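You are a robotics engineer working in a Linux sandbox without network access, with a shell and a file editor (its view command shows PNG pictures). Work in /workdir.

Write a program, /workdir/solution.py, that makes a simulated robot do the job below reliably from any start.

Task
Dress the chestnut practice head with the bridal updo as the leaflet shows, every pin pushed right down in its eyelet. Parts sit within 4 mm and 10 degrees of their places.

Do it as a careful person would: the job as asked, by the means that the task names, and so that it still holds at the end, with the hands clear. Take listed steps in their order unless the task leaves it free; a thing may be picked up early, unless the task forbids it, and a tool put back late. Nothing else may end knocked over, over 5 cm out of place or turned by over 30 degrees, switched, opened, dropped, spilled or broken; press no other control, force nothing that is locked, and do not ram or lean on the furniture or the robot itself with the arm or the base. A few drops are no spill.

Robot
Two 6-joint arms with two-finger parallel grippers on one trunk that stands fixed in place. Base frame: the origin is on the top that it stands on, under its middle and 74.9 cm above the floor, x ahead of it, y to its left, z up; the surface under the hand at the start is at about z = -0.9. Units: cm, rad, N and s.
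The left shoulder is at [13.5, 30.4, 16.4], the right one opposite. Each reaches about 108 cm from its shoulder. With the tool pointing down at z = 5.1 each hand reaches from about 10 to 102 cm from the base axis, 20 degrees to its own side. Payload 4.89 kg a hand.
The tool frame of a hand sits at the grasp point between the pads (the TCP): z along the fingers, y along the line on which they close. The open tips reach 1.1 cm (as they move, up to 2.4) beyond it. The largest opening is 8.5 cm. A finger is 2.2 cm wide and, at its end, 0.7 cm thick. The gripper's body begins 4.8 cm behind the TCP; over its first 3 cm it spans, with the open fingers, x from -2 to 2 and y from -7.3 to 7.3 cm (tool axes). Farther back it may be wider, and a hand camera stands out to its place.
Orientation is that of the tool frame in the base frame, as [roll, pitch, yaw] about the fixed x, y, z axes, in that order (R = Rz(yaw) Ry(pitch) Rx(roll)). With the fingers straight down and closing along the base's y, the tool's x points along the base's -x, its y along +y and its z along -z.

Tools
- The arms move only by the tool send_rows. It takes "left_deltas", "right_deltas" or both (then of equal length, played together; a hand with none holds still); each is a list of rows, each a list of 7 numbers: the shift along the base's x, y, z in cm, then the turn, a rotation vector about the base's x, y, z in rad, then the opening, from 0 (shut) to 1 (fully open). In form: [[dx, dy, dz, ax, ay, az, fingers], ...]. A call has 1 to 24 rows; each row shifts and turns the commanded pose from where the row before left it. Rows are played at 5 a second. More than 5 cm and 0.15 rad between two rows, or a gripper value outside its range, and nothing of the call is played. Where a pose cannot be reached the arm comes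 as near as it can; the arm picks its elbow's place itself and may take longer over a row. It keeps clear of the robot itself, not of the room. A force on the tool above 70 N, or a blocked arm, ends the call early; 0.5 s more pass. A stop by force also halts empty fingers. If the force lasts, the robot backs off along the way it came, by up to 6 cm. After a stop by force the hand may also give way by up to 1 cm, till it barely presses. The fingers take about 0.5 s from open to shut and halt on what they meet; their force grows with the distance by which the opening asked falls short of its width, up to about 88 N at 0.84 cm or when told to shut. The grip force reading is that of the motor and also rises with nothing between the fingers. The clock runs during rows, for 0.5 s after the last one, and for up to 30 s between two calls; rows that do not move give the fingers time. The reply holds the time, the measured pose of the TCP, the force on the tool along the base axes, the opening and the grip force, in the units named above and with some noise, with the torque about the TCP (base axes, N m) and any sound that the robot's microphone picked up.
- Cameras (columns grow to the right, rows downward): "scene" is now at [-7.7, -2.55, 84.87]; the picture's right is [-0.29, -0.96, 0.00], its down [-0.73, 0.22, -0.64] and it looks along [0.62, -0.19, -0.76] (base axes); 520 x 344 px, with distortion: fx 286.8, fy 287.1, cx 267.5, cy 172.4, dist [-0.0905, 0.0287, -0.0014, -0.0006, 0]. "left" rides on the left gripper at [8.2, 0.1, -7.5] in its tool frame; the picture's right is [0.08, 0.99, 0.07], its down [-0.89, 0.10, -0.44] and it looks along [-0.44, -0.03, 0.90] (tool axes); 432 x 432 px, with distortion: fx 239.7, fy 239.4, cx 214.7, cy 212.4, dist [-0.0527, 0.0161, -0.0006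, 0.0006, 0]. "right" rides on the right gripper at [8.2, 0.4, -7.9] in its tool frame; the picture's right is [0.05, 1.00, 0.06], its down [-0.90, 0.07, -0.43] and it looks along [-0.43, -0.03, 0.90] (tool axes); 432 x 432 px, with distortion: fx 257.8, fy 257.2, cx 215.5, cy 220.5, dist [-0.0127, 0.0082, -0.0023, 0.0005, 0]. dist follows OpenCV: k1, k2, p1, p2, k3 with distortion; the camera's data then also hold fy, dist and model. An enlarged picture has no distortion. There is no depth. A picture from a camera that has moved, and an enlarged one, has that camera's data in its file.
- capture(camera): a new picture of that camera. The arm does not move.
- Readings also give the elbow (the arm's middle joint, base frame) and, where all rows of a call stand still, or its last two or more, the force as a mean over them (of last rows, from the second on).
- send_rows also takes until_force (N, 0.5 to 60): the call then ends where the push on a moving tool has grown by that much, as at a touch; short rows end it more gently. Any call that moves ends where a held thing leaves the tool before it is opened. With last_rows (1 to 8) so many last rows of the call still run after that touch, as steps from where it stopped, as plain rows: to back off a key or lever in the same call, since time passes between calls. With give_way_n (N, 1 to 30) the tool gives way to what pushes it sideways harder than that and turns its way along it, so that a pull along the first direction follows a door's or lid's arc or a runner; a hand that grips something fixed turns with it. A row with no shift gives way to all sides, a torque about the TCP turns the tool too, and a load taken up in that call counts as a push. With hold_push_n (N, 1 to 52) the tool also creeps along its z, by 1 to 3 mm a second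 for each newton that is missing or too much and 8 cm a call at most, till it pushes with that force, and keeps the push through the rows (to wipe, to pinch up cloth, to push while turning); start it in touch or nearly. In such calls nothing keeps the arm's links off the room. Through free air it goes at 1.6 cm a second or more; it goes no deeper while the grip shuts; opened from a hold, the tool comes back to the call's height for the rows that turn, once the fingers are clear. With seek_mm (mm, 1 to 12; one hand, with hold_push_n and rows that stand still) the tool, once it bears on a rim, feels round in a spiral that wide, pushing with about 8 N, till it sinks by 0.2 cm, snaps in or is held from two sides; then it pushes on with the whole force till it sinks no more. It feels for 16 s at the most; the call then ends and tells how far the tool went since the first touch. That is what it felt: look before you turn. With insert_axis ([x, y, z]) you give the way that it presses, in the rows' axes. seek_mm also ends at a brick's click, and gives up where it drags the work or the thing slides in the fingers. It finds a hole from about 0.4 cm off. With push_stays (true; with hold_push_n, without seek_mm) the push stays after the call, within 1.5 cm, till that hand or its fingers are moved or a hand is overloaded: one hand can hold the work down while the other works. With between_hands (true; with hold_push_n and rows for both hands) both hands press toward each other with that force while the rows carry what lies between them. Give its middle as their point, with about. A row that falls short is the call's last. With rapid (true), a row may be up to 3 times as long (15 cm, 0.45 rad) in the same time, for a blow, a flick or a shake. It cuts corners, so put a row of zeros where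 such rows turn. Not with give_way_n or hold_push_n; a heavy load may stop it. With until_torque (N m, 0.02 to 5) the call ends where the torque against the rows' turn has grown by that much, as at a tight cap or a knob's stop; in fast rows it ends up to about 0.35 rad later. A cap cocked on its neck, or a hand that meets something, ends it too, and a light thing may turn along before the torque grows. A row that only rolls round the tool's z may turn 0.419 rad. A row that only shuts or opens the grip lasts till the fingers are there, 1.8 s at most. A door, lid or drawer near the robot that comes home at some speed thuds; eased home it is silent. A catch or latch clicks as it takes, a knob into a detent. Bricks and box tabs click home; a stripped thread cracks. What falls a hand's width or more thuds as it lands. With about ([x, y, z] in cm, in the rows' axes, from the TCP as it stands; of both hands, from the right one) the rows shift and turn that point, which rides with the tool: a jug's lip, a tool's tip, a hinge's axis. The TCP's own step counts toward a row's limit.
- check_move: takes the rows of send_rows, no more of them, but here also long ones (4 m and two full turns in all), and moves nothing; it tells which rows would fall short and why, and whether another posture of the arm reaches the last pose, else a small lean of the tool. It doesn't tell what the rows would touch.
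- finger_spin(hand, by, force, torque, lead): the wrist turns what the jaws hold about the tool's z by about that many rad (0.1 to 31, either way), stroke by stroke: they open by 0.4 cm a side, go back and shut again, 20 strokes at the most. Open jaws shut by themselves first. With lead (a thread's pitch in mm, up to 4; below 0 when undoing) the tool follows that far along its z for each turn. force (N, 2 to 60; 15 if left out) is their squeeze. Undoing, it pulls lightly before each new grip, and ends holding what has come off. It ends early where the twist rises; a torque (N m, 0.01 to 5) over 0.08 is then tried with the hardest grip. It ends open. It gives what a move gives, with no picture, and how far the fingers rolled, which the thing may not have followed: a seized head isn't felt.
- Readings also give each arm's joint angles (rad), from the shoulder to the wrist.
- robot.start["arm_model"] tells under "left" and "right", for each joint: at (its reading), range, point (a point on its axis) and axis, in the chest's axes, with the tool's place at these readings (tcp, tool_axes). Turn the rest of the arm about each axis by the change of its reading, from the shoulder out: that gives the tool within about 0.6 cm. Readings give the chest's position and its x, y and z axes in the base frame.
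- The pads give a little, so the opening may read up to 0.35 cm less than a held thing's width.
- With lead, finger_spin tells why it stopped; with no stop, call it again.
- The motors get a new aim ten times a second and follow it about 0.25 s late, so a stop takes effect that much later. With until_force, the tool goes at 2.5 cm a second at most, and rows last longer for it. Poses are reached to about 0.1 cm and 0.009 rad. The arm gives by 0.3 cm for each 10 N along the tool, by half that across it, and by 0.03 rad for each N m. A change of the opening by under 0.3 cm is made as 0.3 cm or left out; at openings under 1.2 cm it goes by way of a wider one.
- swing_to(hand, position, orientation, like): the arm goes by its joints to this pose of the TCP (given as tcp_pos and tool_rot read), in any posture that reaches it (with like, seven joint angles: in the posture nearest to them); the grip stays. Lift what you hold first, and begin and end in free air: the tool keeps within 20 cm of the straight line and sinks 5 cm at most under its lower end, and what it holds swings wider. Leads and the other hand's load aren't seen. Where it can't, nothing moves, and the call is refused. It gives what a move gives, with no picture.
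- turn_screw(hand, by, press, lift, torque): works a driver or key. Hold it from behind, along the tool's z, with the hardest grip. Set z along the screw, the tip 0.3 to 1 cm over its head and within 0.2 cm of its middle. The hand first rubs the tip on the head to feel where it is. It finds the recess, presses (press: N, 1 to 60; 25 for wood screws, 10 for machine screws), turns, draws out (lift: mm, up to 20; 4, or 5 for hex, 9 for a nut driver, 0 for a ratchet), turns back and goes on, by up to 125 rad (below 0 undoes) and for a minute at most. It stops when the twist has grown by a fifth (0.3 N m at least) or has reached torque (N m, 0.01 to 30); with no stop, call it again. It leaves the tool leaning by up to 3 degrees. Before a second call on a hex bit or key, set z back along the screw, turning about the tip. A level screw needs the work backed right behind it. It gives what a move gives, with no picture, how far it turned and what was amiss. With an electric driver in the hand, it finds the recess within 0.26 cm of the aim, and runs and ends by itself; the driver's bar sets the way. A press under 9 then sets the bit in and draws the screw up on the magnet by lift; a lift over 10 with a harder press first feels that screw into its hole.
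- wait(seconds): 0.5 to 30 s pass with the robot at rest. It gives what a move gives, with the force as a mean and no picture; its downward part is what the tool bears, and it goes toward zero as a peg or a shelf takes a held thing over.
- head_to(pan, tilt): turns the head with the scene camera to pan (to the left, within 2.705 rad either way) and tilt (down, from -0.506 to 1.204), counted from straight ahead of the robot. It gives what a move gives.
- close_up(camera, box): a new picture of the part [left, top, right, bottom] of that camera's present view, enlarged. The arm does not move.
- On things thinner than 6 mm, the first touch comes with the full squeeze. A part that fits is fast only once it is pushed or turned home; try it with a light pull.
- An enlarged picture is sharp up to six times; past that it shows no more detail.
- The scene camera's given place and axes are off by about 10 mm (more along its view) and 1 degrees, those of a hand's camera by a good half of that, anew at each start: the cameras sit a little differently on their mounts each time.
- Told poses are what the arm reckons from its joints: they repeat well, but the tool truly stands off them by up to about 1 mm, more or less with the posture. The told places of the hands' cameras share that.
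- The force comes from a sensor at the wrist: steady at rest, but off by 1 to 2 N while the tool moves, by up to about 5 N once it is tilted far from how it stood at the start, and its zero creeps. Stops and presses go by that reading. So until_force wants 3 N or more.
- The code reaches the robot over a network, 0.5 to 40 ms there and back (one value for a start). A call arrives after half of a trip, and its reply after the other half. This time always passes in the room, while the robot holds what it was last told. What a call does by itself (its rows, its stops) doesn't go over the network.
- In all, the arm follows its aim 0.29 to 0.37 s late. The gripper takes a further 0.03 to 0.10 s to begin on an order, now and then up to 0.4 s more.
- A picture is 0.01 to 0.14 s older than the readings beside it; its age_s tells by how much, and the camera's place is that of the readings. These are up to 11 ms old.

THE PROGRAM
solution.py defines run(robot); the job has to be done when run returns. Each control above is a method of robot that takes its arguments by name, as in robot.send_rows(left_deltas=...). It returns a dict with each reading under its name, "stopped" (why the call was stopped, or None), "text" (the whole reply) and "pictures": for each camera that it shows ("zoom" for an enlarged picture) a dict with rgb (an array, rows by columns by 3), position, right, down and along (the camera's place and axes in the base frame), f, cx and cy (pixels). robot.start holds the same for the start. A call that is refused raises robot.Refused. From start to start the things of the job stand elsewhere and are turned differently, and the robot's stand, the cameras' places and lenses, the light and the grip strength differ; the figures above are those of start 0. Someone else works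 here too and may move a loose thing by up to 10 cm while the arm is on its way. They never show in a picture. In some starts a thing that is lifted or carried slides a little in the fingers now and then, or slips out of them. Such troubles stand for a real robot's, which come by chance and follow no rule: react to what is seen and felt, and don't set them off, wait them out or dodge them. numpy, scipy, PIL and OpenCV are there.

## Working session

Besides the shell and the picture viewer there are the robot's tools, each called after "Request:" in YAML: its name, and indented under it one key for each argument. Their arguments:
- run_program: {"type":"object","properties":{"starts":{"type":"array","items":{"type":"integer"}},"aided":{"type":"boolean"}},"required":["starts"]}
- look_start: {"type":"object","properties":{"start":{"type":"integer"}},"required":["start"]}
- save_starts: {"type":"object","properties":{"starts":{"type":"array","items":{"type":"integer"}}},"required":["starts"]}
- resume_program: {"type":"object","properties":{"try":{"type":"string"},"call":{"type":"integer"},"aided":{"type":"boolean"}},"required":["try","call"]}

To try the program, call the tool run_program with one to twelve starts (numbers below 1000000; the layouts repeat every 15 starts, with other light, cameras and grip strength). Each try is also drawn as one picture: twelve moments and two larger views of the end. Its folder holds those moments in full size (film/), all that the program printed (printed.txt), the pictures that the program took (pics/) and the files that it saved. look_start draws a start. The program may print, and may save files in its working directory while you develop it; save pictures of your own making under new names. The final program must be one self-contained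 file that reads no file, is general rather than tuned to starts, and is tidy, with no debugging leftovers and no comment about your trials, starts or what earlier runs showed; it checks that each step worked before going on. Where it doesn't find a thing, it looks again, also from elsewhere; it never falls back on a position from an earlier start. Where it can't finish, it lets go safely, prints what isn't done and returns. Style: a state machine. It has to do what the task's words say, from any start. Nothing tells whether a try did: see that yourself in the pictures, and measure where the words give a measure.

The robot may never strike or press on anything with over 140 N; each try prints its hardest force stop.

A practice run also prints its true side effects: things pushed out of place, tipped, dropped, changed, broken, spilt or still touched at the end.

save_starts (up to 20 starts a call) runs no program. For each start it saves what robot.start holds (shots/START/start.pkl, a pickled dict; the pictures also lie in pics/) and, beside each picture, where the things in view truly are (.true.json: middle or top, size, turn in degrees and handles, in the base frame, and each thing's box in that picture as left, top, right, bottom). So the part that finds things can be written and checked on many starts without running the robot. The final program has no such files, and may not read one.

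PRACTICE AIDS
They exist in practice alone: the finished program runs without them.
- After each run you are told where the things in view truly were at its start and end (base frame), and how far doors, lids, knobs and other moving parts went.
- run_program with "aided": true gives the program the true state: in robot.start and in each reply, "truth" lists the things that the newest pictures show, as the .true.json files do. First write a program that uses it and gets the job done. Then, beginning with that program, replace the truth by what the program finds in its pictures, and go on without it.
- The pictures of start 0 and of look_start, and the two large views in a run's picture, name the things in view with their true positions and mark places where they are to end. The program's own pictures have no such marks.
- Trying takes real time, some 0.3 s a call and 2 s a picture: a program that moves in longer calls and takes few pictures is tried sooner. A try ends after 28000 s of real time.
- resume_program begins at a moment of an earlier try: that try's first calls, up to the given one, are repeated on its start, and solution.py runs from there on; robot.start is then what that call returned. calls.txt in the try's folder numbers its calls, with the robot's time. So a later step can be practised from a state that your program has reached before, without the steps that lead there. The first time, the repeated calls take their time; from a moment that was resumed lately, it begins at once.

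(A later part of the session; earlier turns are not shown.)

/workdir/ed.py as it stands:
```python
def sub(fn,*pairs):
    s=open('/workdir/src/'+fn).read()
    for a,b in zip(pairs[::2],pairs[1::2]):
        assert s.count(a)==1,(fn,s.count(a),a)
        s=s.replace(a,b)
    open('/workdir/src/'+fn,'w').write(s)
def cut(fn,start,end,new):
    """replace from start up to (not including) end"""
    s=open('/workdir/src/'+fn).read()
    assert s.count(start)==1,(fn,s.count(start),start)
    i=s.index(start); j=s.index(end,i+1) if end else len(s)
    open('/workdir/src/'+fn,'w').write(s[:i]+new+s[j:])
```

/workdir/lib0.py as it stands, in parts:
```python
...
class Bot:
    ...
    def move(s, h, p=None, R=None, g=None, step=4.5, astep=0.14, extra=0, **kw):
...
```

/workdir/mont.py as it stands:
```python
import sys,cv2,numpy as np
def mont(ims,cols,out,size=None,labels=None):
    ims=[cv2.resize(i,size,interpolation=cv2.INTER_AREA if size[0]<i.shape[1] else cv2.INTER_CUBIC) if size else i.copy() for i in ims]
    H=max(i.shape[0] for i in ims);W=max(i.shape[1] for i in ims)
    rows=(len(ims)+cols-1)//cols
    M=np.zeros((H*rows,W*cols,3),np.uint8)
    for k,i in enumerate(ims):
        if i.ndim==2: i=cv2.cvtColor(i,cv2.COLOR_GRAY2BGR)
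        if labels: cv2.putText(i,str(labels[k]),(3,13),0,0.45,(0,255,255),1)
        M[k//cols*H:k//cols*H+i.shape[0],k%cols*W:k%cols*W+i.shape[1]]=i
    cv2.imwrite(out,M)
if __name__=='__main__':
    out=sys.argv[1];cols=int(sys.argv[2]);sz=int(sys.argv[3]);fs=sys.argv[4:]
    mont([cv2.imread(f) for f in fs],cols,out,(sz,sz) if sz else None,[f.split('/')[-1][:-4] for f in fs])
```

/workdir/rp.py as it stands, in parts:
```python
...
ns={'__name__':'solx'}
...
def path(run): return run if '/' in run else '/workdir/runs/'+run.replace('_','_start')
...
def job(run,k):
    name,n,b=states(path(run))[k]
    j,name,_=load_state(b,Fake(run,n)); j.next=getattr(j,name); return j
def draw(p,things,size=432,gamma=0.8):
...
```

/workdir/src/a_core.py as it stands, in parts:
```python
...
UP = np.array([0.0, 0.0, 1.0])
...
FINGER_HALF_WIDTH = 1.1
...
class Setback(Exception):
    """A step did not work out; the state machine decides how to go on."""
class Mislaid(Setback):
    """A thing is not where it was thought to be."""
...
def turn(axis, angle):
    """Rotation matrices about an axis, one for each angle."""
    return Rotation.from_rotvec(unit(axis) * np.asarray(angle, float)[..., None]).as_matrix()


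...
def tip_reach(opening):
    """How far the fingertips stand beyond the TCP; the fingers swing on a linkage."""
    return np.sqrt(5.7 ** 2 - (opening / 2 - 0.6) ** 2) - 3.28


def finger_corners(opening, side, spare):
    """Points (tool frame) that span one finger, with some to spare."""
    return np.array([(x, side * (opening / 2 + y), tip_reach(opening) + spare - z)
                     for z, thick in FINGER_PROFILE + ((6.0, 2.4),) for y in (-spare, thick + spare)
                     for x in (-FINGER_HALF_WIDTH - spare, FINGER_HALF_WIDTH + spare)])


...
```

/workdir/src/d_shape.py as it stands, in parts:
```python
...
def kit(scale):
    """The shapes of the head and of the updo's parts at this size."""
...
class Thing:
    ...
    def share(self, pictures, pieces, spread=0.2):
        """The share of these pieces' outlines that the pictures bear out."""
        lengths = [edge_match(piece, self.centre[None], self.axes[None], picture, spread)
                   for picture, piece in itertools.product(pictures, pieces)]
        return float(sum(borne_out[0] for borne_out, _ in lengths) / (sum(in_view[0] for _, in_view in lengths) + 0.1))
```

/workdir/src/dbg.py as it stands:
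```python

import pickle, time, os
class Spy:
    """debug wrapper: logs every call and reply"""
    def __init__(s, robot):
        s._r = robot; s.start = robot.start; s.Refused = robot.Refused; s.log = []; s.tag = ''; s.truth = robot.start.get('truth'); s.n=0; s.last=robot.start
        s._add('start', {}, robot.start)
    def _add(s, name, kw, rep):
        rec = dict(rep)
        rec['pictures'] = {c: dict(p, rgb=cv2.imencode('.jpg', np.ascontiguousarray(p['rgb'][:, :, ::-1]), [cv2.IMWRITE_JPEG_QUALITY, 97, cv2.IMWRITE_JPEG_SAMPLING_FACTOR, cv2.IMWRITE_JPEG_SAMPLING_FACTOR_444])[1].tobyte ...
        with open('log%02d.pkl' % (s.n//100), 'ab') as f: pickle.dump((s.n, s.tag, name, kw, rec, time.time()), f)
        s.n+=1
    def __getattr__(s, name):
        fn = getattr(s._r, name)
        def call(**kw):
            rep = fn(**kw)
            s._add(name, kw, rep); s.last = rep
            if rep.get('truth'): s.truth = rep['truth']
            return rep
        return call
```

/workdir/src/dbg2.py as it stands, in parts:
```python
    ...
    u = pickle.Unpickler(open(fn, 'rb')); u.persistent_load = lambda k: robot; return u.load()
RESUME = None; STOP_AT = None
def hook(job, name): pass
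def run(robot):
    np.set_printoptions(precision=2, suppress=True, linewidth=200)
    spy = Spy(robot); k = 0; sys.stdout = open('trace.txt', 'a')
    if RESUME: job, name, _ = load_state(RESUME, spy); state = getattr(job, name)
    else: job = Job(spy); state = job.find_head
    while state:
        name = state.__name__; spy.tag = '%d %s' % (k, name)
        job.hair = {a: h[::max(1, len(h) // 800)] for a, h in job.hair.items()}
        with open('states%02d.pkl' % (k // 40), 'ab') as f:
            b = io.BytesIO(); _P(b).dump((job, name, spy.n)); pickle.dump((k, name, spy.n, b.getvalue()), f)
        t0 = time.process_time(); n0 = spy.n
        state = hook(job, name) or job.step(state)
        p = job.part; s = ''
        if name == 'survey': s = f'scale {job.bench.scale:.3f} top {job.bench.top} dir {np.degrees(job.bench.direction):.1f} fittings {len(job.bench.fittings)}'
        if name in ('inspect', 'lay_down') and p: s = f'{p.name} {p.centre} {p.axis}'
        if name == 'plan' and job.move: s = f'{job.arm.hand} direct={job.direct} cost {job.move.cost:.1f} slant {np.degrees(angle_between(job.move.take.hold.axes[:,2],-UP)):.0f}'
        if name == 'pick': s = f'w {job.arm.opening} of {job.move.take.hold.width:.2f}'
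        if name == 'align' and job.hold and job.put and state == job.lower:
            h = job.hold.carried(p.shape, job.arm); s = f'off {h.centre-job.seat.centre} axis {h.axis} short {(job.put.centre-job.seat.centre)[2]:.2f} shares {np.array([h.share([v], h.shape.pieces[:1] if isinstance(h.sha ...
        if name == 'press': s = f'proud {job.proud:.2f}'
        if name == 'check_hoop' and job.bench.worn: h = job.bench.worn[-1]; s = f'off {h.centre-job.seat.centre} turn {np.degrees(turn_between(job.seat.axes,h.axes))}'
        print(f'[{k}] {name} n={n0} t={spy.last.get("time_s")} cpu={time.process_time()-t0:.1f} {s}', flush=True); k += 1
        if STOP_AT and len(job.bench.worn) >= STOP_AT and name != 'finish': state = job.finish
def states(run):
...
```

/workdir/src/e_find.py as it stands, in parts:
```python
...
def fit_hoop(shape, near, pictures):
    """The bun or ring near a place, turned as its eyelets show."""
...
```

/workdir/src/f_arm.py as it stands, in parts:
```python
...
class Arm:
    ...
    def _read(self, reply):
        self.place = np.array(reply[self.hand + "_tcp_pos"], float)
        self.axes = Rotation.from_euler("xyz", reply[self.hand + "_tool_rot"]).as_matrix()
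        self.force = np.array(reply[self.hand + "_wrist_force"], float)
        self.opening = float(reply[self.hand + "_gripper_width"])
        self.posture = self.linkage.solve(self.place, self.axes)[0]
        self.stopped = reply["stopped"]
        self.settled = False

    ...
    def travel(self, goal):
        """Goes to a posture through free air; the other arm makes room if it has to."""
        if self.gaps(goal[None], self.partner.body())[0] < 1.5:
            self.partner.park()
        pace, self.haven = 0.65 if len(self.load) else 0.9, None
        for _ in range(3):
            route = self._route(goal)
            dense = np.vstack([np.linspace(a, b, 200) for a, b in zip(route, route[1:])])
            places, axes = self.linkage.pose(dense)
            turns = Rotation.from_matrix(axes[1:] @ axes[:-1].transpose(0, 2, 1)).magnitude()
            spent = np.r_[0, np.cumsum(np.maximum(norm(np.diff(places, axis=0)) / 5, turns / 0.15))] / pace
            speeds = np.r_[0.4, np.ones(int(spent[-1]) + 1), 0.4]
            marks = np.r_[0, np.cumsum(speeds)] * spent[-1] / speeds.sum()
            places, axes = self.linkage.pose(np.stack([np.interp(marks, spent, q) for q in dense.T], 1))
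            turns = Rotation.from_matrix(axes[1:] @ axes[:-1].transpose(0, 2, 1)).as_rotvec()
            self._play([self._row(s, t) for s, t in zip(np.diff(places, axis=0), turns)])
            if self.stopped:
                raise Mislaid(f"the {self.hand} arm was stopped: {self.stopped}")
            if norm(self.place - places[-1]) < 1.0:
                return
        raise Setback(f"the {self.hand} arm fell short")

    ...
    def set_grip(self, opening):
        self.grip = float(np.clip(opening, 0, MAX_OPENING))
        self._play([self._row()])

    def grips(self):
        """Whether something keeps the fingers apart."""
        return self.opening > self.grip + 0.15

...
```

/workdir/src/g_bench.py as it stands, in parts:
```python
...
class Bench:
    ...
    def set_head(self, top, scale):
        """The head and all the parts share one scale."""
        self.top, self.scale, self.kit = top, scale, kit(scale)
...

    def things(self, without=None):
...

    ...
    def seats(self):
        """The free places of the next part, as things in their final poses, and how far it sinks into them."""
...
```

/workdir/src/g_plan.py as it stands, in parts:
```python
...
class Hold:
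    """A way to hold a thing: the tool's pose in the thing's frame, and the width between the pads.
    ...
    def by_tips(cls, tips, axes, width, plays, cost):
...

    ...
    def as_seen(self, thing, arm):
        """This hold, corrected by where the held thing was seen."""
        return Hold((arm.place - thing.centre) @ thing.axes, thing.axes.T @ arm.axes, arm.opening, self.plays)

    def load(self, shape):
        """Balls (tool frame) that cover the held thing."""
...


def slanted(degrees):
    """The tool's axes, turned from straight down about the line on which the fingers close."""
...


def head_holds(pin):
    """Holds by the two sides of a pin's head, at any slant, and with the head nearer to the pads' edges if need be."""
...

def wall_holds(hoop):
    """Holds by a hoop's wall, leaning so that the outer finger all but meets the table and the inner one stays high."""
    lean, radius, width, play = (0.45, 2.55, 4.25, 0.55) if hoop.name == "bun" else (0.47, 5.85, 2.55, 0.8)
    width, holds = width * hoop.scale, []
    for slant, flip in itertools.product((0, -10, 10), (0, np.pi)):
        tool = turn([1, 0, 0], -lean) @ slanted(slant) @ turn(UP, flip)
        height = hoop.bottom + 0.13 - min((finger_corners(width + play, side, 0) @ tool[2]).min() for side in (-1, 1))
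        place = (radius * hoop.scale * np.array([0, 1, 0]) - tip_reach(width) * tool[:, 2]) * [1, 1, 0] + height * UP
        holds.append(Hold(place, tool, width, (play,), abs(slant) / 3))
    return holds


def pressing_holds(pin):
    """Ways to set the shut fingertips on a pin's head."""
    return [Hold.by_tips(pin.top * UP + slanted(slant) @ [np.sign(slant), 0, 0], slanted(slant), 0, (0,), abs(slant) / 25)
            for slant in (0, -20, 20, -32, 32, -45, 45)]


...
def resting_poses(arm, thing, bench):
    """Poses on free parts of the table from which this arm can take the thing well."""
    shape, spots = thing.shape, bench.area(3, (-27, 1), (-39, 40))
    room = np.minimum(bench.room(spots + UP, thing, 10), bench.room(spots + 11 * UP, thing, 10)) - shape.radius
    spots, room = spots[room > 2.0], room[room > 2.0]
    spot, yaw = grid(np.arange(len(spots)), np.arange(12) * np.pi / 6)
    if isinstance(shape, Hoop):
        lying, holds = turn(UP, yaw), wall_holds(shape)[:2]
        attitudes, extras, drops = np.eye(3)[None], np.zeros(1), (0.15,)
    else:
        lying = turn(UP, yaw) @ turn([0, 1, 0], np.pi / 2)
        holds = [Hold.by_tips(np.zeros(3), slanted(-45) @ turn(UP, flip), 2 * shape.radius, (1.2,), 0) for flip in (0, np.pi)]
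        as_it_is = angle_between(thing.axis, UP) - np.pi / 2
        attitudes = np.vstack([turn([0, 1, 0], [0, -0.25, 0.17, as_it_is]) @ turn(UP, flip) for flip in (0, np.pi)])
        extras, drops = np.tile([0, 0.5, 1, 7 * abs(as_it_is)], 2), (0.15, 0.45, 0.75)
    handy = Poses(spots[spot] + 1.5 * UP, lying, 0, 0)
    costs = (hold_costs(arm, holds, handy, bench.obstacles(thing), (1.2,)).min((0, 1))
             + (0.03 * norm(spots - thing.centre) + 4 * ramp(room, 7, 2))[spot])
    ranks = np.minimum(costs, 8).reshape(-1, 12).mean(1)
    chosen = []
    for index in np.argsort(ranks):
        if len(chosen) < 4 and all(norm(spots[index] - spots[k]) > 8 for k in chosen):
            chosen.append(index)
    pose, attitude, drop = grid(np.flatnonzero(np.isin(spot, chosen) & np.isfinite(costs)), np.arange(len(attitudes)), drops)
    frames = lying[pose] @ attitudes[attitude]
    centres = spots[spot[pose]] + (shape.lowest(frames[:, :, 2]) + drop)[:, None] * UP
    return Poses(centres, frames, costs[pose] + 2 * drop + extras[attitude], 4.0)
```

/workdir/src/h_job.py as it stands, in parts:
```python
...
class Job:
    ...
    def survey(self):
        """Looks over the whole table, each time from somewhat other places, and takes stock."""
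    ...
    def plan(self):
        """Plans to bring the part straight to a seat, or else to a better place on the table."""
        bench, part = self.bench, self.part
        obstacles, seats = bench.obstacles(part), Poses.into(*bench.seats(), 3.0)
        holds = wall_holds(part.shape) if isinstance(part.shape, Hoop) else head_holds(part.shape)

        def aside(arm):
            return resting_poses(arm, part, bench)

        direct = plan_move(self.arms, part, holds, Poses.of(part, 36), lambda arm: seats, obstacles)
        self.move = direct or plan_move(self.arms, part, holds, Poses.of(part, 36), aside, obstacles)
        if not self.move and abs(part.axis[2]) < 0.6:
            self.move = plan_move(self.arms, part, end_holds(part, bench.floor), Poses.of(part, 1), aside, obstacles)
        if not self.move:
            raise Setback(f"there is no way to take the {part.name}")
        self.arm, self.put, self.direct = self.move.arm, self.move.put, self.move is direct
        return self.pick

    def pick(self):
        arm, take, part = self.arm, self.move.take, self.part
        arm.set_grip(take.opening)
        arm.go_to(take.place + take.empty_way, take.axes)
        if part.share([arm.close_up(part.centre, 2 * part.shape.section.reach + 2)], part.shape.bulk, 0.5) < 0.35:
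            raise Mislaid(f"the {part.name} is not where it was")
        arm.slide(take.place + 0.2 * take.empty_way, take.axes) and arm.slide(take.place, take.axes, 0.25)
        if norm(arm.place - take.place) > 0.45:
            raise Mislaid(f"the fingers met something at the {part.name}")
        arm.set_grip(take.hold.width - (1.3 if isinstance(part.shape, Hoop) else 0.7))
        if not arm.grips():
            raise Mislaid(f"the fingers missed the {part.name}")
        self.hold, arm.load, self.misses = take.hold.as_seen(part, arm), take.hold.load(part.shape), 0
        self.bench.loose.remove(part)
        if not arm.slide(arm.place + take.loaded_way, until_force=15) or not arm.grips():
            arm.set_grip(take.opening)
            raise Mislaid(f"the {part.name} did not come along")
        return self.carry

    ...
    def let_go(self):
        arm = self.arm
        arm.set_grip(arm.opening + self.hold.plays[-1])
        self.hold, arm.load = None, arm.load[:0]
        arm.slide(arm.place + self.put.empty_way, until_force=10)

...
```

```bash
cd /workdir && cat > q.py <<'E'
from rp import *
ims=[]
for n in (22,27,18):
    j=job(f'024_{n}',2)
    fs=ns['fit_hoop']; R=[]
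    def spy(sh,c,p):
        r=fs(sh,c,p); R.append((r,p)); print(n,round(sh.scale,3),c,r.centre,len(p)); return r
    ns['fit_hoop']=spy
    try: j.survey()
    except Setback as e: print(e)
    ns['fit_hoop']=fs
    ims+=[draw(p,[R[1][0],R[3][0]],250) for p in R[1][1]]; print([p.place for p in R[1][1]],[p.masked.mean() for p in R[1][1]])
mont(ims,6,'tmp/a.png')
E
python3 q.py
```

```text
22 0.974 [61.83 30.05  0.1 ] [62.03 30.35  0.85] 9
22 0.974 [62.03 30.35  0.85] [62.36 30.78 -0.12] 2
22 0.987 [62.36 30.78 -0.12] [62.71 31.08 -1.09] 2
22 1.033 [62.71 31.08 -1.09] [63.25 31.63 -2.93] 2
the screws of the head's foot were not found
[array([51.  , 19.25, 36.53]), array([67.91, 44.83, 36.55])] [np.float64(0.009237825788751715), np.float64(0.009237825788751715)]
27 1.07 [60.05 11.81  0.28] [60.52 11.35  1.18] 7
27 1.07 [60.52 11.35  1.18] [60.92 11.69  0.24] 2
27 1.074 [60.92 11.69  0.24] [60.95 11.74  0.09] 2
27 1.081 [60.95 11.74  0.09] [60.99 11.76 -0.06] 2
the screws of the head's foot were not found
[array([52.7 ,  3.58, 26.89]), array([60.53, 22.39, 26.91])] [np.float64(0.01078639403292181), np.float64(0.01078639403292181)]
18 0.972 [67.22 10.25  0.17] [67.06 10.11  0.99] 8
18 0.972 [67.06 10.11  0.99] [67.38 10.42 -0.03] 2
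18 0.984 [67.38 10.42 -0.03] [67.74 10.58 -0.92] 2
18 1.026 [67.74 10.58 -0.92] [68.3  10.83 -2.38] 2
the screws of the head's foot were not found
[array([52.73,  4.1 , 36.66]), array([78.09, 21.11, 36.51])] [np.float64(0.009237825788751715), np.float64(0.009237825788751715)]
```

View /workdir/tmp/a.png

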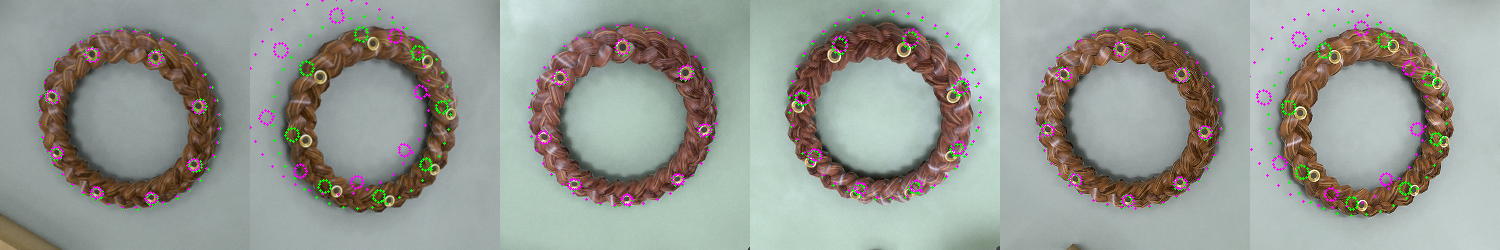

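```bash
cd /workdir && cat > q.py <<'E'
from ed import *
sub('h_job.py','''        for _ in range(3):
            ring = fit_hoop(bench.kit["ring"], ring.centre, views)
            bench.set_head(bench.top, (bench.top[2] - ring.centre[2] - ring.shape.top) / 20.9)
''','''        ring = max((fit_hoop(kit(scale)["ring"], ring.centre, views) for scale in np.arange(0.88, 1.13, 0.015)),
                   key=lambda fit: fit.share(views, fit.shape.pieces[1:], 0.08))
        scale = (bench.top[2] - ring.centre[2] - ring.shape.top) / 20.9
        if abs(scale - ring.shape.scale) > 0.035:
            raise Mislaid("the ring's size does not agree with the head's")
        bench.set_head(bench.top, scale)
''')
sub('f_arm.py','''        self.posture = self.linkage''','''        self.squeeze = float(reply[self.hand + "_grip_force"])
        self.posture = self.linkage''','return self.opening > self.grip + 0.15','return self.squeeze > 2.5 and self.opening > 0.3')
sub('g_plan.py','''        return Hold((arm.place - thing.centre) @ thing.axes, thing.axes.T @ arm.axes, arm.opening, self.plays)''',
'''        return Hold((arm.place - thing.centre) @ thing.axes, thing.axes.T @ arm.axes, max(self.width, arm.opening),
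                    self.plays)''')
sub('h_job.py','arm.set_grip(arm.opening + self.hold.plays[-1])','arm.set_grip(self.hold.width + self.hold.plays[-1])',
'arm.set_grip(take.hold.width - (1.3 if isinstance(part.shape, Hoop) else 0.7))','arm.set_grip(take.hold.width - 0.8)')
E
python3 q.py; cat > q.py <<'E'
from rp import *
for n in (15,17,22,26,27,18):
    j=job(f'024_{n}',2)
    def stop(p): raise Setback('ok')
    j.bench.take_stock=stop
    fs=ns['fit_hoop']; R=[]
    def spy(sh,c,p):
        r=fs(sh,c,p); R.append((r.share(p,sh.pieces[1:],0.08),sh.scale)); return r
    ns['fit_hoop']=spy
    try: j.survey()
    except Setback as e: print(e)
    ns['fit_hoop']=fs
    th=pickle.load(open(f'runs/022_start{n}/things.pkl','rb'))
    print(n,np.round([j.bench.scale,max(R[1:])[1]],3).tolist(),np.array(R)[1:,0],round(j.bench.floor,2),[ (t['foot_top_z']) for t in th if 'bun' in t['name']], np.degrees([j.bench.direction,pickle.load(open(f'runs/022_start{n}/left.pkl','rb'))[2]]))
E
python3 q.py
```

```text
ok
15 [0.931, 0.925] [0.32 0.39 0.56 0.72 0.72 0.54 0.37 0.38 0.4  0.31 0.34 0.14 0.27 0.06 0.07 0.12 0.06] -0.75 [[-0.9, 2.2]] [-14.5  -14.08]
ok
17 [1.071, 1.075] [0.12 0.12 0.12 0.14 0.16 0.18 0.18 0.25 0.25 0.32 0.4  0.55 0.63 0.65 0.51 0.35 0.31] -0.86 [[-0.9, 2.7]] [3.5 3.3]
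ok
22 [0.935, 0.94] [0.36 0.43 0.61 0.74 0.74 0.54 0.38 0.3  0.4  0.22 0.36 0.1  0.12 0.1  0.1  0.08 0.07] -0.06 [[-0.2, 3.0]] [8.5  4.75]
ok
26 [1.082, 1.075] [0.13 0.13 0.15 0.13 0.15 0.15 0.21 0.2  0.28 0.3  0.45 0.49 0.67 0.72 0.66 0.5  0.41] -0.25 [[-0.2, 3.4]] [6.   4.39]
ok
27 [1.033, 1.03] [0.15 0.17 0.17 0.2  0.25 0.3  0.32 0.38 0.48 0.67 0.74 0.67 0.5  0.43 0.4  0.33 0.35] -0.06 [[-0.1, 3.3]] [-3.   -2.84]
ok
18 [0.939, 0.94] [0.28 0.33 0.44 0.66 0.75 0.58 0.39 0.31 0.32 0.39 0.23 0.14 0.12 0.07 0.07 0.07 0.06] -0.13 [[-0.2, 2.9]] [ 0.   -0.36]
```

```bash
cd /workdir && cat > q.py <<'E'
from ed import *
cut('g_plan.py','def wall_holds','def pressing_holds','''def corner_holds(bun):
    """Holds by the bun's wall with only a corner of one finger in the hole; a whole finger would wedge there."""
    holds = []
    for slant, flip in itertools.product((45, -45, 37, -37), (0, np.pi)):
        corner = np.array([0, 2.8 * bun.scale, bun.top - 1.2])
        holds.append(Hold.by_tips(corner + slanted(slant) @ [np.sign(slant) * FINGER_HALF_WIDTH, 0, 0],
                                  slanted(slant) @ turn(UP, flip), 3.35 * bun.scale, (1.0,), (45 - abs(slant)) / 4))
    return holds


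def wall_holds(ring):
    """Holds by the ring's wall, leaning so that the outer finger all but meets the table and the inner one stays high."""
    width, play, holds = 2.55 * ring.scale, 0.8, []
    for slant, flip in itertools.product((0, -10, 10), (0, np.pi)):
        tool = turn([1, 0, 0], -0.47) @ slanted(slant) @ turn(UP, flip)
        height = ring.bottom + 0.13 - min((finger_corners(width + play, side, 0) @ tool[2]).min() for side in (-1, 1))
        place = (np.array([0, 5.85 * ring.scale, 0]) - tip_reach(width) * tool[:, 2]) * [1, 1, 0] + height * UP
        holds.append(Hold(place, tool, width, (play,), abs(slant) / 3))
    return holds


def holds_for(shape):
    return {"bun": corner_holds, "ring": wall_holds}.get(shape.name, head_holds)(shape)


''')
sub('g_plan.py','wall_holds(shape)[:2]','holds_for(shape)[:2]')
sub('h_job.py','holds = wall_holds(part.shape) if isinstance(part.shape, Hoop) else head_holds(part.shape)','holds = holds_for(part.shape)')
sub('dbg2.py','RESUME = None;','Job.MOST_SETBACKS = 8\nRESUME = None;',"f'w {job.arm.opening} of {job.move.take.hold.width:.2f}'","f'w {job.arm.opening} of {job.move.take.hold.width:.2f} gf {job.arm.squeeze}'")
E
python3 q.py; ./build.sh src/dbg.py src/dbg2.py; cat > q.py <<'E'
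from rp import *
for n in (15,17,18):
    k=[k for k,v in states(path(f'024_{n}')).items() if v[0]=='plan'][0]
    j=job(f'024_{n}',k); j.plan(); m=j.move
    print(m.cost,m.put.centre-j.bench.seats()[0][0].centre,[(m.take.place+finger_corners(3.3,s,0)@m.take.axes.T-j.part.centre)[:2] for s in (-1,1)], j.part.shape.top)
E
python3 q.py; rm -rf runs/024_start2* 
```

```text
1.2184416305606336 [0.   0.   0.75] [array([[-4.2 , -0.75,  0.32],
       [-4.47,  0.78,  1.88]]), array([[-0.95, -0.18,  0.32],
       [-1.22,  1.35,  1.88]])] 1.5130408597525948
1.5841935926307515 [0.   0.   0.55] [array([[-1.04,  1.78,  2.06],
       [-1.31,  0.25,  0.51]]), array([[-4.29,  2.36,  2.06],
       [-4.56,  0.82,  0.51]])] 1.727808815723826
1.255344147628587 [0.   0.   0.75] [array([[-4.03, -1.47,  0.33],
       [-4.56, -0.01,  1.89]]), array([[-0.92, -0.35,  0.33],
       [-1.46,  1.12,  1.89]])] 1.5255371552840231
```

Request:
run_program:
  starts: [15,17,18,22,26,27]

```text
start 15: the program ran to its end; ended at 1532 s after 942 calls; force stops 0; side effects: none; picture: runs/027_start15/film.png
truly, at the start (base frame, cm): hair bun middle [63.2, -26.2, 0.7], turned -125.0 degrees; plait ring middle [66.1, 6.3, 0.1], turned 84.0 degrees; pin curl middle [54.5, -37.6, 1.1], turned 35.0 degrees; pin curl middle [80.0, -50.0, 0.3], turned 38.0 degrees; pin curl middle [68.0, -66.3, 1.1], turned -161.0 degrees; pin curl middle [79.0, -42.3, 0.3], turned -39.0 degrees; pin curl middle [61.3, -42.6, 1.1], turned 83.0 degrees; pearl pin middle [89.9, 4.1, 2.1], turned 127.0 degrees; blossom pin middle [84.4, -0.8, -0.3], turned 163.0 degrees; pearl pin middle [91.8, 8.0, 2.1], turned 148.0 degrees; blossom pin middle [87.8, 10.0, 1.9], turned -54.0 degrees; pearl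 pin middle [93.8, 12.0, 2.1], turned 137.0 degrees; blossom pin middle [88.4, 16.3, 1.9], turned -178.0 degrees; pearl pin middle [95.7, 16.0, 2.1], turned -172.0 degrees; rose pin middle [60.2, -52.6, -0.1], turned 77.0 degrees; leaflet middle [39.7, -44.1, 12.5], turned 75.0 degrees
truly, at the end (base frame, cm): hair bun middle [77.6, -20.7, 20.1], turned -138.0 degrees; plait ring middle [77.5, -20.6, 18.6], turned 30.0 degrees; pin curl middle [80.4, -20.4, 21.2], turned 25.0 degrees; pin curl middle [78.8, -23.2, 21.2], turned -15.0 degrees; pin curl middle [75.6, -22.5, 21.2], turned -140.0 degrees; pin curl middle [78.2, -17.8, 21.2], turned 100.0 degrees; pin curl middle [75.2, -19.3, 21.2], turned 131.0 degrees; pearl pin middle [72.1, -19.1, 19.6], turned 98.0 degrees; blossom pin middle [74.6, -15.7, 19.4], turned -87.0 degrees; pearl pin middle [83.0, -22.0, 19.6], turned 87.0 degrees; blossom pin middle [80.4, -25.5, 19.4], turned -48.0 degrees; pearl pin middle [76.1, -26.0, 19.6], turned 136.0 degrees; blossom pin middle [72.6, -23.4, 19.4], turned -126.0 degrees; pearl pin middle [79.0, -15.2, 19.6], turned 177.0 degrees; blossom pin middle [82.4, -17.8, 19.4], turned -136.0 degrees; rose pin middle [77.6, -20.5, 21.6], turned 47.0 degrees

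start 17: the program ran to its end; ended at 1700 s after 1029 calls; force stops 0; side effects: none; picture: runs/027_start17/film.png
truly, at the start (base frame, cm): hair bun middle [82.8, -11.8, 0.9], turned -110.0 degrees; plait ring middle [57.6, 14.5, 0.3], turned 69.0 degrees; pin curl middle [81.4, -19.8, 0.5], turned -14.0 degrees; pin curl middle [73.6, -33.0, 1.4], turned -125.0 degrees; pin curl middle [67.8, -17.9, 1.4], turned -65.0 degrees; pin curl middle [66.4, -10.6, 1.4], turned 180.0 degrees; pin curl middle [86.3, -41.2, 1.4], turned -36.0 degrees; pearl pin middle [83.2, 19.3, 2.6], turned 167.0 degrees; blossom pin middle [78.1, 19.0, 2.4], turned 129.0 degrees; pearl pin middle [82.8, 24.4, 2.6], turned -57.0 degrees; blossom pin middle [77.8, 24.0, 2.4], turned -48.0 degrees; pearl pin middle [82.5, 29.4, 2.6], turned -156.0 degrees; blossom pin middle [77.4, 29.1, 2.4], turned 144.0 degrees; pearl pin middle [82.2, 34.5, 2.6], turned 10.0 degrees; blossom pin middle [77.1, 34.1, 2.4], turned 173.0 degrees; rose pin middle [75.0, -27.8, 0.1], turned -142.0 degrees
truly, at the end (base frame, cm): hair bun middle [76.8, 1.1, 23.1], turned -123.0 degrees; plait ring middle [77.0, 1.0, 21.5], turned 49.0 degrees; pin curl middle [78.9, -1.3, 24.4], turned 43.0 degrees; pin curl middle [73.7, 2.0, 24.4], turned -124.0 degrees; pin curl middle [75.1, -1.6, 24.4], turned -160.0 degrees; pin curl middle [79.9, 2.4, 24.4], turned 137.0 degrees; pin curl middle [76.7, 4.4, 24.4], turned 146.0 degrees; pearl pin middle [77.5, -5.4, 22.5], turned -117.0 degrees; blossom pin middle [72.2, 5.3, 22.3], turned -143.0 degrees; pearl pin middle [83.5, 1.4, 22.5], turned 73.0 degrees; blossom pin middle [72.8, -3.9, 22.3], turned -56.0 degrees; pearl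 pin middle [70.6, 0.5, 22.5], turned 65.0 degrees; blossom pin middle [81.3, 5.9, 22.3], turned -50.0 degrees; pearl pin middle [76.6, 7.5, 22.5], turned -30.0 degrees; blossom pin middle [81.9, -3.2, 22.3], turned -63.0 degrees; rose pin middle [77.0, 1.1, 24.8], turned 97.0 degrees

start 18: the program ran to its end; ended at 1572 s after 972 calls; force stops 0; side effects: none; picture: runs/027_start18/film.png
truly, at the start (base frame, cm): hair bun middle [62.3, -25.7, 1.3], turned -15.0 degrees; plait ring middle [67.0, 10.3, 0.8], turned 91.0 degrees; pin curl middle [89.3, -19.2, 1.0], turned -57.0 degrees; pin curl middle [82.2, -53.2, 1.0], turned 106.0 degrees; pin curl middle [76.3, -20.6, 1.0], turned -145.0 degrees; pin curl middle [89.0, -25.0, 1.0], turned 51.0 degrees; pin curl middle [58.8, -2.5, 1.0], turned 38.0 degrees; pearl pin middle [85.3, 17.3, 2.8], turned 177.0 degrees; blossom pin middle [80.9, 17.1, 2.6], turned 124.0 degrees; pearl pin middle [85.1, 21.8, 2.8], turned -8.0 degrees; blossom pin middle [80.7, 21.6, 2.6], turned 126.0 degrees; pearl pin middle [84.9, 26.2, 2.8], turned -138.0 degrees; blossom pin middle [80.5, 26.0, 2.6], turned -58.0 degrees; pearl pin middle [84.7, 30.7, 2.8], turned -159.0 degrees; blossom pin middle [83.6, 38.8, 0.7], turned -40.0 degrees; rose pin middle [71.0, -17.2, 0.6], turned -139.0 degrees
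truly, at the end (base frame, cm): hair bun middle [79.1, -7.7, 20.9], turned -54.0 degrees; plait ring middle [79.2, -7.9, 19.4], turned 0.0 degrees; pin curl middle [79.0, -4.8, 22.0], turned -105.0 degrees; pin curl middle [77.3, -10.0, 22.0], turned 44.0 degrees; pin curl middle [80.7, -10.0, 22.0], turned -16.0 degrees; pin curl middle [76.3, -6.7, 22.0], turned 16.0 degrees; pin curl middle [81.8, -6.8, 22.0], turned -88.0 degrees; pearl pin middle [84.9, -7.9, 20.4], turned 87.0 degrees; blossom pin middle [83.2, -3.8, 20.2], turned 45.0 degrees; pearl pin middle [73.5, -7.9, 20.4], turned 35.0 degrees; blossom pin middle [75.1, -11.9, 20.2], turned 85.0 degrees; pearl pin middle [79.2, -2.1, 20.4], turned -132.0 degrees; blossom pin middle [83.3, -11.8, 20.2], turned 21.0 degrees; pearl pin middle [79.2, -13.5, 20.4], turned -25.0 degrees; blossom pin middle [75.1, -3.9, 20.2], turned -117.0 degrees; rose pin middle [59.1, 18.3, 0.6], turned -6.0 degrees

start 22: the program ran to its end; ended at 1792 s after 1138 calls; force stops 0; side effects: none; picture: runs/027_start22/film.png
truly, at the start (base frame, cm): hair bun middle [66.2, -14.4, 1.4], turned 7.0 degrees; plait ring middle [62.1, 30.3, 0.9], turned 97.0 degrees; pin curl middle [84.2, -5.1, 1.8], turned 5.0 degrees; pin curl middle [84.6, 1.5, 1.8], turned 47.0 degrees; pin curl middle [80.1, -25.4, 1.8], turned -147.0 degrees; pin curl middle [87.0, -40.8, 1.8], turned 149.0 degrees; pin curl middle [67.0, 1.0, 1.8], turned -5.0 degrees; pearl pin middle [85.1, 36.1, 2.9], turned -55.0 degrees; blossom pin middle [81.9, 33.0, 2.7], turned 21.0 degrees; pearl pin middle [82.0, 39.3, 2.9], turned -7.0 degrees; blossom pin middle [78.8, 36.2, 2.7], turned 70.0 degrees; pearl pin middle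 [78.8, 42.5, 2.9], turned 137.0 degrees; blossom pin middle [75.7, 39.3, 2.7], turned 148.0 degrees; pearl pin middle [75.7, 45.6, 2.9], turned -46.0 degrees; blossom pin middle [60.5, 57.6, 0.4], turned -129.0 degrees; rose pin middle [83.6, -3.2, 0.6], turned -79.0 degrees
truly, at the end (base frame, cm): hair bun middle [76.7, 13.2, 20.8], turned -46.0 degrees; plait ring middle [76.5, 12.9, 19.4], turned 98.0 degrees; pin curl middle [76.3, 16.1, 22.0], turned 92.0 degrees; pin curl middle [78.7, 11.1, 22.0], turned 52.0 degrees; pin curl middle [73.8, 13.8, 22.0], turned -124.0 degrees; pin curl middle [79.2, 14.5, 22.0], turned 33.0 degrees; pin curl middle [75.4, 10.7, 22.0], turned -165.0 degrees; pearl pin middle [77.4, 7.3, 20.3], turned -22.0 degrees; blossom pin middle [72.0, 16.3, 20.1], turned 70.0 degrees; pearl pin middle [75.8, 18.5, 20.3], turned 4.0 degrees; blossom pin middle [81.1, 9.5, 20.1], turned 80.0 degrees; pearl pin middle [82.1, 13.7, 20.3], turned 64.0 degrees; blossom pin middle [73.2, 8.4, 20.1], turned 50.0 degrees; pearl pin middle [70.9, 12.1, 20.3], turned -16.0 degrees; blossom pin middle [80.0, 17.5, 20.1], turned 159.0 degrees; rose pin middle [76.8, 13.2, 22.3], turned 25.0 degrees

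start 26: the program ran to its end; ended at 1378 s after 892 calls; force stops 0; side effects: none; picture: runs/027_start26/film.png
truly, at the start (base frame, cm): hair bun middle [69.2, -18.0, 1.6], turned -18.0 degrees; plait ring middle [63.4, 18.7, 1.0], turned 104.0 degrees; pin curl middle [65.0, -31.2, 1.2], turned 147.0 degrees; pin curl middle [81.2, -5.9, 1.2], turned -8.0 degrees; pin curl middle [89.8, -32.0, 2.1], turned -7.0 degrees; pin curl middle [90.7, -17.9, 1.9], turned 134.0 degrees; pin curl middle [68.5, -3.3, 2.1], turned 21.0 degrees; pearl pin middle [88.0, 35.2, 3.3], turned 24.0 degrees; blossom pin middle [82.9, 34.7, 3.1], turned 32.0 degrees; pearl pin middle [87.6, 40.3, 3.3], turned 160.0 degrees; blossom pin middle [82.5, 39.8, 3.1], turned -17.0 degrees; blossom pin middle [79.9, 55.3, 0.5], turned 147.0 degrees; rose pin middle [75.2, -37.9, 0.7], turned -142.0 degrees; leaflet middle [51.7, -33.2, 13.7], turned 96.0 degrees
truly, at the end (base frame, cm): hair bun middle [79.4, 4.9, 24.0], turned -48.0 degrees; plait ring middle [79.7, 5.0, 22.3], turned 95.0 degrees; pin curl middle [65.0, -31.2, 1.2], turned 147.0 degrees; pin curl middle [81.2, -5.9, 1.2], turned -8.0 degrees; pin curl middle [89.7, -32.0, 2.1], turned -6.0 degrees; pin curl middle [57.1, 9.7, 1.2], turned 29.0 degrees; pearl pin middle [80.4, -1.5, 23.4], turned 3.0 degrees; blossom pin middle [75.5, 0.0, 23.2], turned -10.0 degrees; pearl pin middle [86.3, 5.6, 23.4], turned -102.0 degrees; blossom pin middle [84.0, 10.0, 23.2], turned 177.0 degrees; blossom pin middle [74.8, 9.2, 23.2], turned 138.0 degrees; rose pin middle [75.2, -37.9, 0.7], turned -142.0 degrees

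start 27: the program ran to its end; ended at 1494 s after 942 calls; force stops 0; side effects: none; picture: runs/027_start27/film.png
truly, at the start (base frame, cm): hair bun middle [67.7, -17.3, 1.6], turned 11.0 degrees; plait ring middle [60.7, 11.4, 1.0], turned 84.0 degrees; pin curl middle [81.4, -25.4, 2.1], turned 34.0 degrees; pin curl middle [77.9, -40.5, 2.1], turned -91.0 degrees; pin curl middle [67.6, -37.5, 2.1], turned 75.0 degrees; pin curl middle [88.6, -27.6, 2.1], turned 129.0 degrees; pin curl middle [87.1, -32.6, 2.1], turned -160.0 degrees; pearl pin middle [87.7, 13.8, 3.2], turned -114.0 degrees; blossom pin middle [82.8, 13.1, 3.0], turned -73.0 degrees; pearl pin middle [86.9, 18.7, 3.2], turned 33.0 degrees; blossom pin middle [82.1, 17.9, 3.0], turned 137.0 degrees; pearl pin middle [86.2, 23.5, 3.2], turned 47.0 degrees; blossom pin middle [81.4, 22.8, 3.0], turned 145.0 degrees; pearl pin middle [85.5, 28.4, 3.2], turned 46.0 degrees; blossom pin middle [83.3, 39.0, 1.5], turned -78.0 degrees; rose pin middle [64.6, -5.7, 0.8], turned 60.0 degrees
truly, at the end (base frame, cm): hair bun middle [80.1, -6.4, 23.0], turned 15.0 degrees; plait ring middle [80.3, -6.3, 21.4], turned 40.0 degrees; pin curl middle [78.0, -8.8, 24.3], turned -89.0 degrees; pin curl middle [83.1, -5.6, 24.3], turned -123.0 degrees; pin curl middle [67.6, -37.5, 2.1], turned 75.0 degrees; pin curl middle [88.6, -27.6, 2.1], turned 129.0 degrees; pin curl middle [87.1, -32.6, 2.1], turned -160.0 degrees; pearl pin middle [86.5, -6.8, 22.5], turned -124.0 degrees; blossom pin middle [75.5, -10.4, 22.3], turned 82.0 degrees; pearl pin middle [74.1, -5.8, 22.5], turned -87.0 degrees; blossom pin middle [85.2, -2.3, 22.3], turned -64.0 degrees; pearl pin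 middle [79.8, -12.6, 22.5], turned 87.0 degrees; blossom pin middle [84.4, -11.1, 22.3], turned 111.0 degrees; pearl pin middle [80.8, -0.1, 22.5], turned -155.0 degrees; blossom pin middle [76.3, -1.5, 22.3], turned -39.0 degrees; rose pin middle [64.6, -5.7, 0.8], turned 60.0 degrees
```

```bash
cd /workdir && (git init -q 2>/dev/null; printf 'runs\ntmp\nshots\nstart*\n__pycache__\n*.pkl\n' > .gitignore; git add -A >/dev/null 2>&1; git -c user.name=a -c user.email=a@b commit -qm "first full successes" )
cat > ts.py <<'E'
import sys,glob,re
for d in sorted(glob.glob(f'/workdir/runs/{sys.argv[1]}_start*'),key=lambda d:int(d.split('start')[1])):
    if len(sys.argv)>2 and d.split('start')[1] not in sys.argv[2:]: continue
    L=open(d+'/trace.txt').read().split('\n'); out=[]; prouds=[]; part=''; lows=0; lays=0; cpu=0
    for i,l in enumerate(L):
        m=re.match(r'\[(\d+)\] (\w+) n=(\d+) t=(\S+) cpu=(\S+) ?(.*)',l)
        if m:
            k,name,n,t,c,rest=m.groups(); cpu=max(cpu,float(c))
            if name=='inspect': part=re.sub(' +',' ',rest); lows=0
            if name=='press' and rest: prouds.append(float(rest.split()[1]))
            if name in('check_hoop','review'): out.append(f'  [{k}] '+re.sub(' +',' ',rest))
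            if name=='lay_down': lays+=1
            if name=='lower':
                lows+=1
                if lows>1: out.append(f'  [{k}] n={n} lower again {part.split()[0]}')
            if L[i-1].startswith('Setback'): out.append(f'  [{k}] n={n} '+L[i-1][11:].replace('the commanded pose is now the measured one','')[:110]+' | '+part)
        elif l.startswith('Not done'): out.append('  '+l)
    print(d.split('/')[-1],f'presses {len(prouds)} proud {min(prouds,default=0)}..{max(prouds,default=0)} laydowns {lays} maxcpu {cpu}'); print('\n'.join(out))
E
python3 ts.py 027
```

```text
027_start15 presses 14 proud -0.15..0.03 laydowns 6 maxcpu 15.5
  [9] off [-0.03 -0.07 0.18] turn [-0.66 1.2 3.96]
  [17] off [-0.07 -0. 0.13] turn [-0.2 0.42 -0.42]
  [32] n=261 lower again pearl
  [34] n=271 lower again pearl
  [59] n=386 align: the blossom sits badly in the fingers. | blossom [68.11 18.07 0.1 ] [0.44 0.85 0.31]
  [87] n=504 pick: the fingers missed the blossom. | blossom [62.04 3.48 1.3 ] [0.56 0.34 0.76]
  [135] n=758 pick: the curl did not come along. | curl [ 79.32 -49. 0.24] [-0.62 0.79 -0.03]
027_start17 presses 14 proud -0.11..0.13 laydowns 8 maxcpu 16.8
  [10] off [-0.15 0.1 0.03] turn [-0.46 0.39 0.55]
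  [17] off [-0.04 -0.02 0.08] turn [-0.66 0.37 1.12]
  [135] n=742 align: the rose does not show clearly in the fingers. | rose [ 75.96 -29.81 0.68] [ 0.42 -0.87 0.28]
  [144] n=771 align: the rose does not show clearly in the fingers. | rose [ 68.91 -19.79 0.67] [-0.05 -0.96 0.28]
  [149] n=784 inspect: the rose is not where it was. | rose [ 69.13 -20.31 4.81] [-0. -0. 1.]
  [156] n=851 align: the rose does not show clearly in the fingers. | rose [ 68.95 -15.87 0.82] [-0.01 0.95 0.3 ]
  [161] n=867 inspect: the rose is not where it was. | rose [ 67.1 -38.49 4.77] [0.01 0. 1. ]
  [168] n=934 align: the rose does not show clearly in the fingers. | rose [ 66.16 -42.53 0.72] [-0.2 -0.94 0.28]
  [173] n=947 inspect: the rose is not where it was. | rose [ 69.2 -20.36 4.75] [ 0.01 -0.01 1. ]
027_start18 presses 13 proud -0.14..-0.03 laydowns 2 maxcpu 14.5
  [10] off [-0.16 0.06 0.13] turn [-1.08 -0.44 -0.14]
  [17] off [-0.01 -0.06 0.12] turn [-0.15 -0.45 0.38]
  [34] n=285 lower again pearl
  [60] n=409 carry: the left arm was stopped: stopped in row 9 (left hand): the held thing left the tool; . | blossom [80.83 17.11 3.89] [ 0.05 -0.09 1. ]
  [115] n=703 carry: the right arm was stopped: stopped in row 1 (right hand): the held thing left the tool; . | curl [ 90.27 -18.59 0.97] [ 0.84 0.54 -0.01]
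  [129] n=802 align: the rose does not show clearly in the fingers. | rose [ 71.95 -18.98 1.2 ] [ 0.47 -0.84 0.27]
  [132] n=809 carry: the right arm was stopped: stopped in row 12 (right hand): the held thing left the tool; . | rose [ 71.95 -18.98 1.2 ] [ 0.47 -0.84 0.27]
  [139] n=871 align: the rose does not show clearly in the fingers. | rose [61.23 -9.1 1.13] [-0.15 -0.95 0.29]
  [144] n=887 inspect: the rose is not where it was. | rose [58.1 16.22 4.8 ] [-0. 0. 1.]
  [151] n=952 align: the rose does not show clearly in the fingers. | rose [61.12 18.32 1.2 ] [0.78 0.56 0.27]
  [156] n=964 inspect: the rose is not where it was. | rose [58.13 16.21 4.84] [-0. -0.01 1. ]
027_start22 presses 14 proud -0.23..0.01 laydowns 9 maxcpu 15.2
  [10] off [-0.18 0.03 0.19] turn [-0.22 0.26 -0.51]
  [17] off [-0.31 -0.18 0.09] turn [ 0.32 1.12 -0.61]
  [39] n=289 lower again pearl
  [41] n=299 lower again pearl
  [78] n=480 lower again blossom
  [123] n=673 pick: the curl did not come along. | curl [ 72.99 -20.72 1.05] [-0.5 0.86 -0. ]
  [147] n=826 pick: the fingers met something at the rose. | rose [85.61 -3.11 1.36] [0.96 0.01 0.28]
  [159] n=912 align: the rose does not show clearly in the fingers. | rose [61.32 -6.97 1.3 ] [ 0.47 -0.84 0.27]
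  [164] n=924 inspect: the rose is not where it was. | rose [60.37 1.52 4.74] [0. 0. 1.]
  [171] n=991 align: the rose does not show clearly in the fingers. | rose [58.05 5.42 1.4 ] [-0.49 0.82 0.3 ]
  [176] n=1006 inspect: the rose is not where it was. | rose [60.85 -1.4 4.84] [-0. 0.01 1. ]
  [183] n=1072 align: the rose does not show clearly in the fingers. | rose [57.68 1.81 1.34] [-0.68 0.68 0.28]
  [195] n=1127 lower again rose
027_start26 presses 8 proud -0.18..-0.09 laydowns 1 maxcpu 15.8
  [10] off [-0.1 0.04 0.12] turn [-1.24 0.23 -0.21]
  [17] off [ 0.18 -0.01 0.12] turn [ 0.07 0.22 -1.11]
  [76] n=466 pick: the curl did not come along. | curl [ 89.81 -31.96 0.68] [-0. 0.01 -1. ]
  [81] n=528 pick: the fingers missed the curl. | curl [ 89.76 -31.97 0.7 ] [ 0. -0.01 -1. ]
  [91] n=609 pick: the curl did not come along. | curl [57.79 8.58 1.12] [ 0.49 -0.87 0.03]
  [96] n=670 pick: the curl is not where it was. | curl [ 89.73 -32.01 0.72] [ 0.01 -0.01 -1. ]
  [101] n=724 pick: the curl is not where it was. | curl [ 89.73 -31.99 0.71] [ 0. -0.01 -1. ]
  [106] n=779 pick: the curl is not where it was. | curl [ 89.71 -32.03 0.75] [ 0. -0.01 -1. ]
  [111] n=833 pick: the curl is not where it was. | curl [ 89.73 -32.02 0.73] [ 0.01 -0. -1. ]
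  [116] n=887 pick: the curl is not where it was. | curl [ 89.74 -32.01 0.72] [ 0.01 -0.01 -1. ]
027_start27 presses 10 proud -0.35..0.14 laydowns 3 maxcpu 16.1
  [10] off [-0.16 -0.06 0.25] turn [-0.02 -1.27 -0.3 ]
  [17] off [0.07 0.01 0.06] turn [-0.15 0.74 -1.72]
  [103] n=601 lower again curl
  [105] n=614 lower again curl
  [106] n=620 press: the curl is not in its eyelet. | curl [ 64.3 -23.49 1.24] [-0.5 0.86 0. ]
  [108] n=626 survey: not every curl was found. | curl [ 64.3 -23.49 1.24] [-0.5 0.86 0. ]
  [110] n=671 survey: not every curl was found. | curl [ 64.3 -23.49 1.24] [-0.5 0.86 0. ]
  [112] n=716 survey: not every curl was found. | curl [ 64.3 -23.49 1.24] [-0.5 0.86 0. ]
  [114] n=761 survey: not every curl was found. | curl [ 64.3 -23.49 1.24] [-0.5 0.86 0. ]
  [116] n=806 survey: not every curl was found. | curl [ 64.3 -23.49 1.24] [-0.5 0.86 0. ]
  [118] n=851 survey: not every curl was found. | curl [ 64.3 -23.49 1.24] [-0.5 0.86 0. ]
  [120] n=896 survey: not every curl was found. | curl [ 64.3 -23.49 1.24] [-0.5 0.86 0. ]
bash: git: command not found
```

```bash
cd /workdir && mkdir -p bak && cp -r src bak/027 && cat >> rp.py <<'E'
def rerun(run,k,spy=None):
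    """replays state k; returns the job and the results of the spied function"""
    j=job(run,k); R=[]
    if spy:
        f=ns[spy]
        def g(*a,**kw): r=f(*a,**kw); R.append((r,a)); return r
        ns[spy]=g
    try: j.result=j.next().__name__
    except Setback as e: j.result=str(e)
    finally:
        if spy: ns[spy]=f
    return j,R
E
cat > q.py <<'E'
from rp import *
ims=[]
for run,k in (('027_17',135),('027_18',129),('027_22',159),('027_15',59)):
    j,R=rerun(run,k,'fit_held_pin'); h,(e,P,_)=R[0]
    print(j.result,h.centre-e.centre,h.axis,[round(h.share([p],h.shape.pieces[:1]),2) for p in P], j.arm.opening,j.arm.squeeze,e.shape.radius*2)
    ims+=[draw(p,[h,e],300) for p in P]
mont(ims,5,'tmp/a.png')
E
python3 q.py
```

```text
lower [0.   0.03 0.1 ] [0.01 0.03 1.  ] [0.42, 0.03] 3.12 72.8 3.1690112392178795
the rose does not show clearly in the fingers [ 0.03  0.06 -0.11] [0.02 0.   1.  ] [0.18, 0.09] 2.77 46.0 2.7775824572031205
the rose does not show clearly in the fingers [-0.01 -0.   -0.15] [-0.01 -0.02  1.  ] [0.18, 0.22] 2.73 69.1 2.779708158566846
the blossom sits badly in the fingers [-0.04  0.   -0.03] [-0.02  0.06  1.  ] [0.6, 0.89] 1.8 52.6 1.8655578405287636
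```

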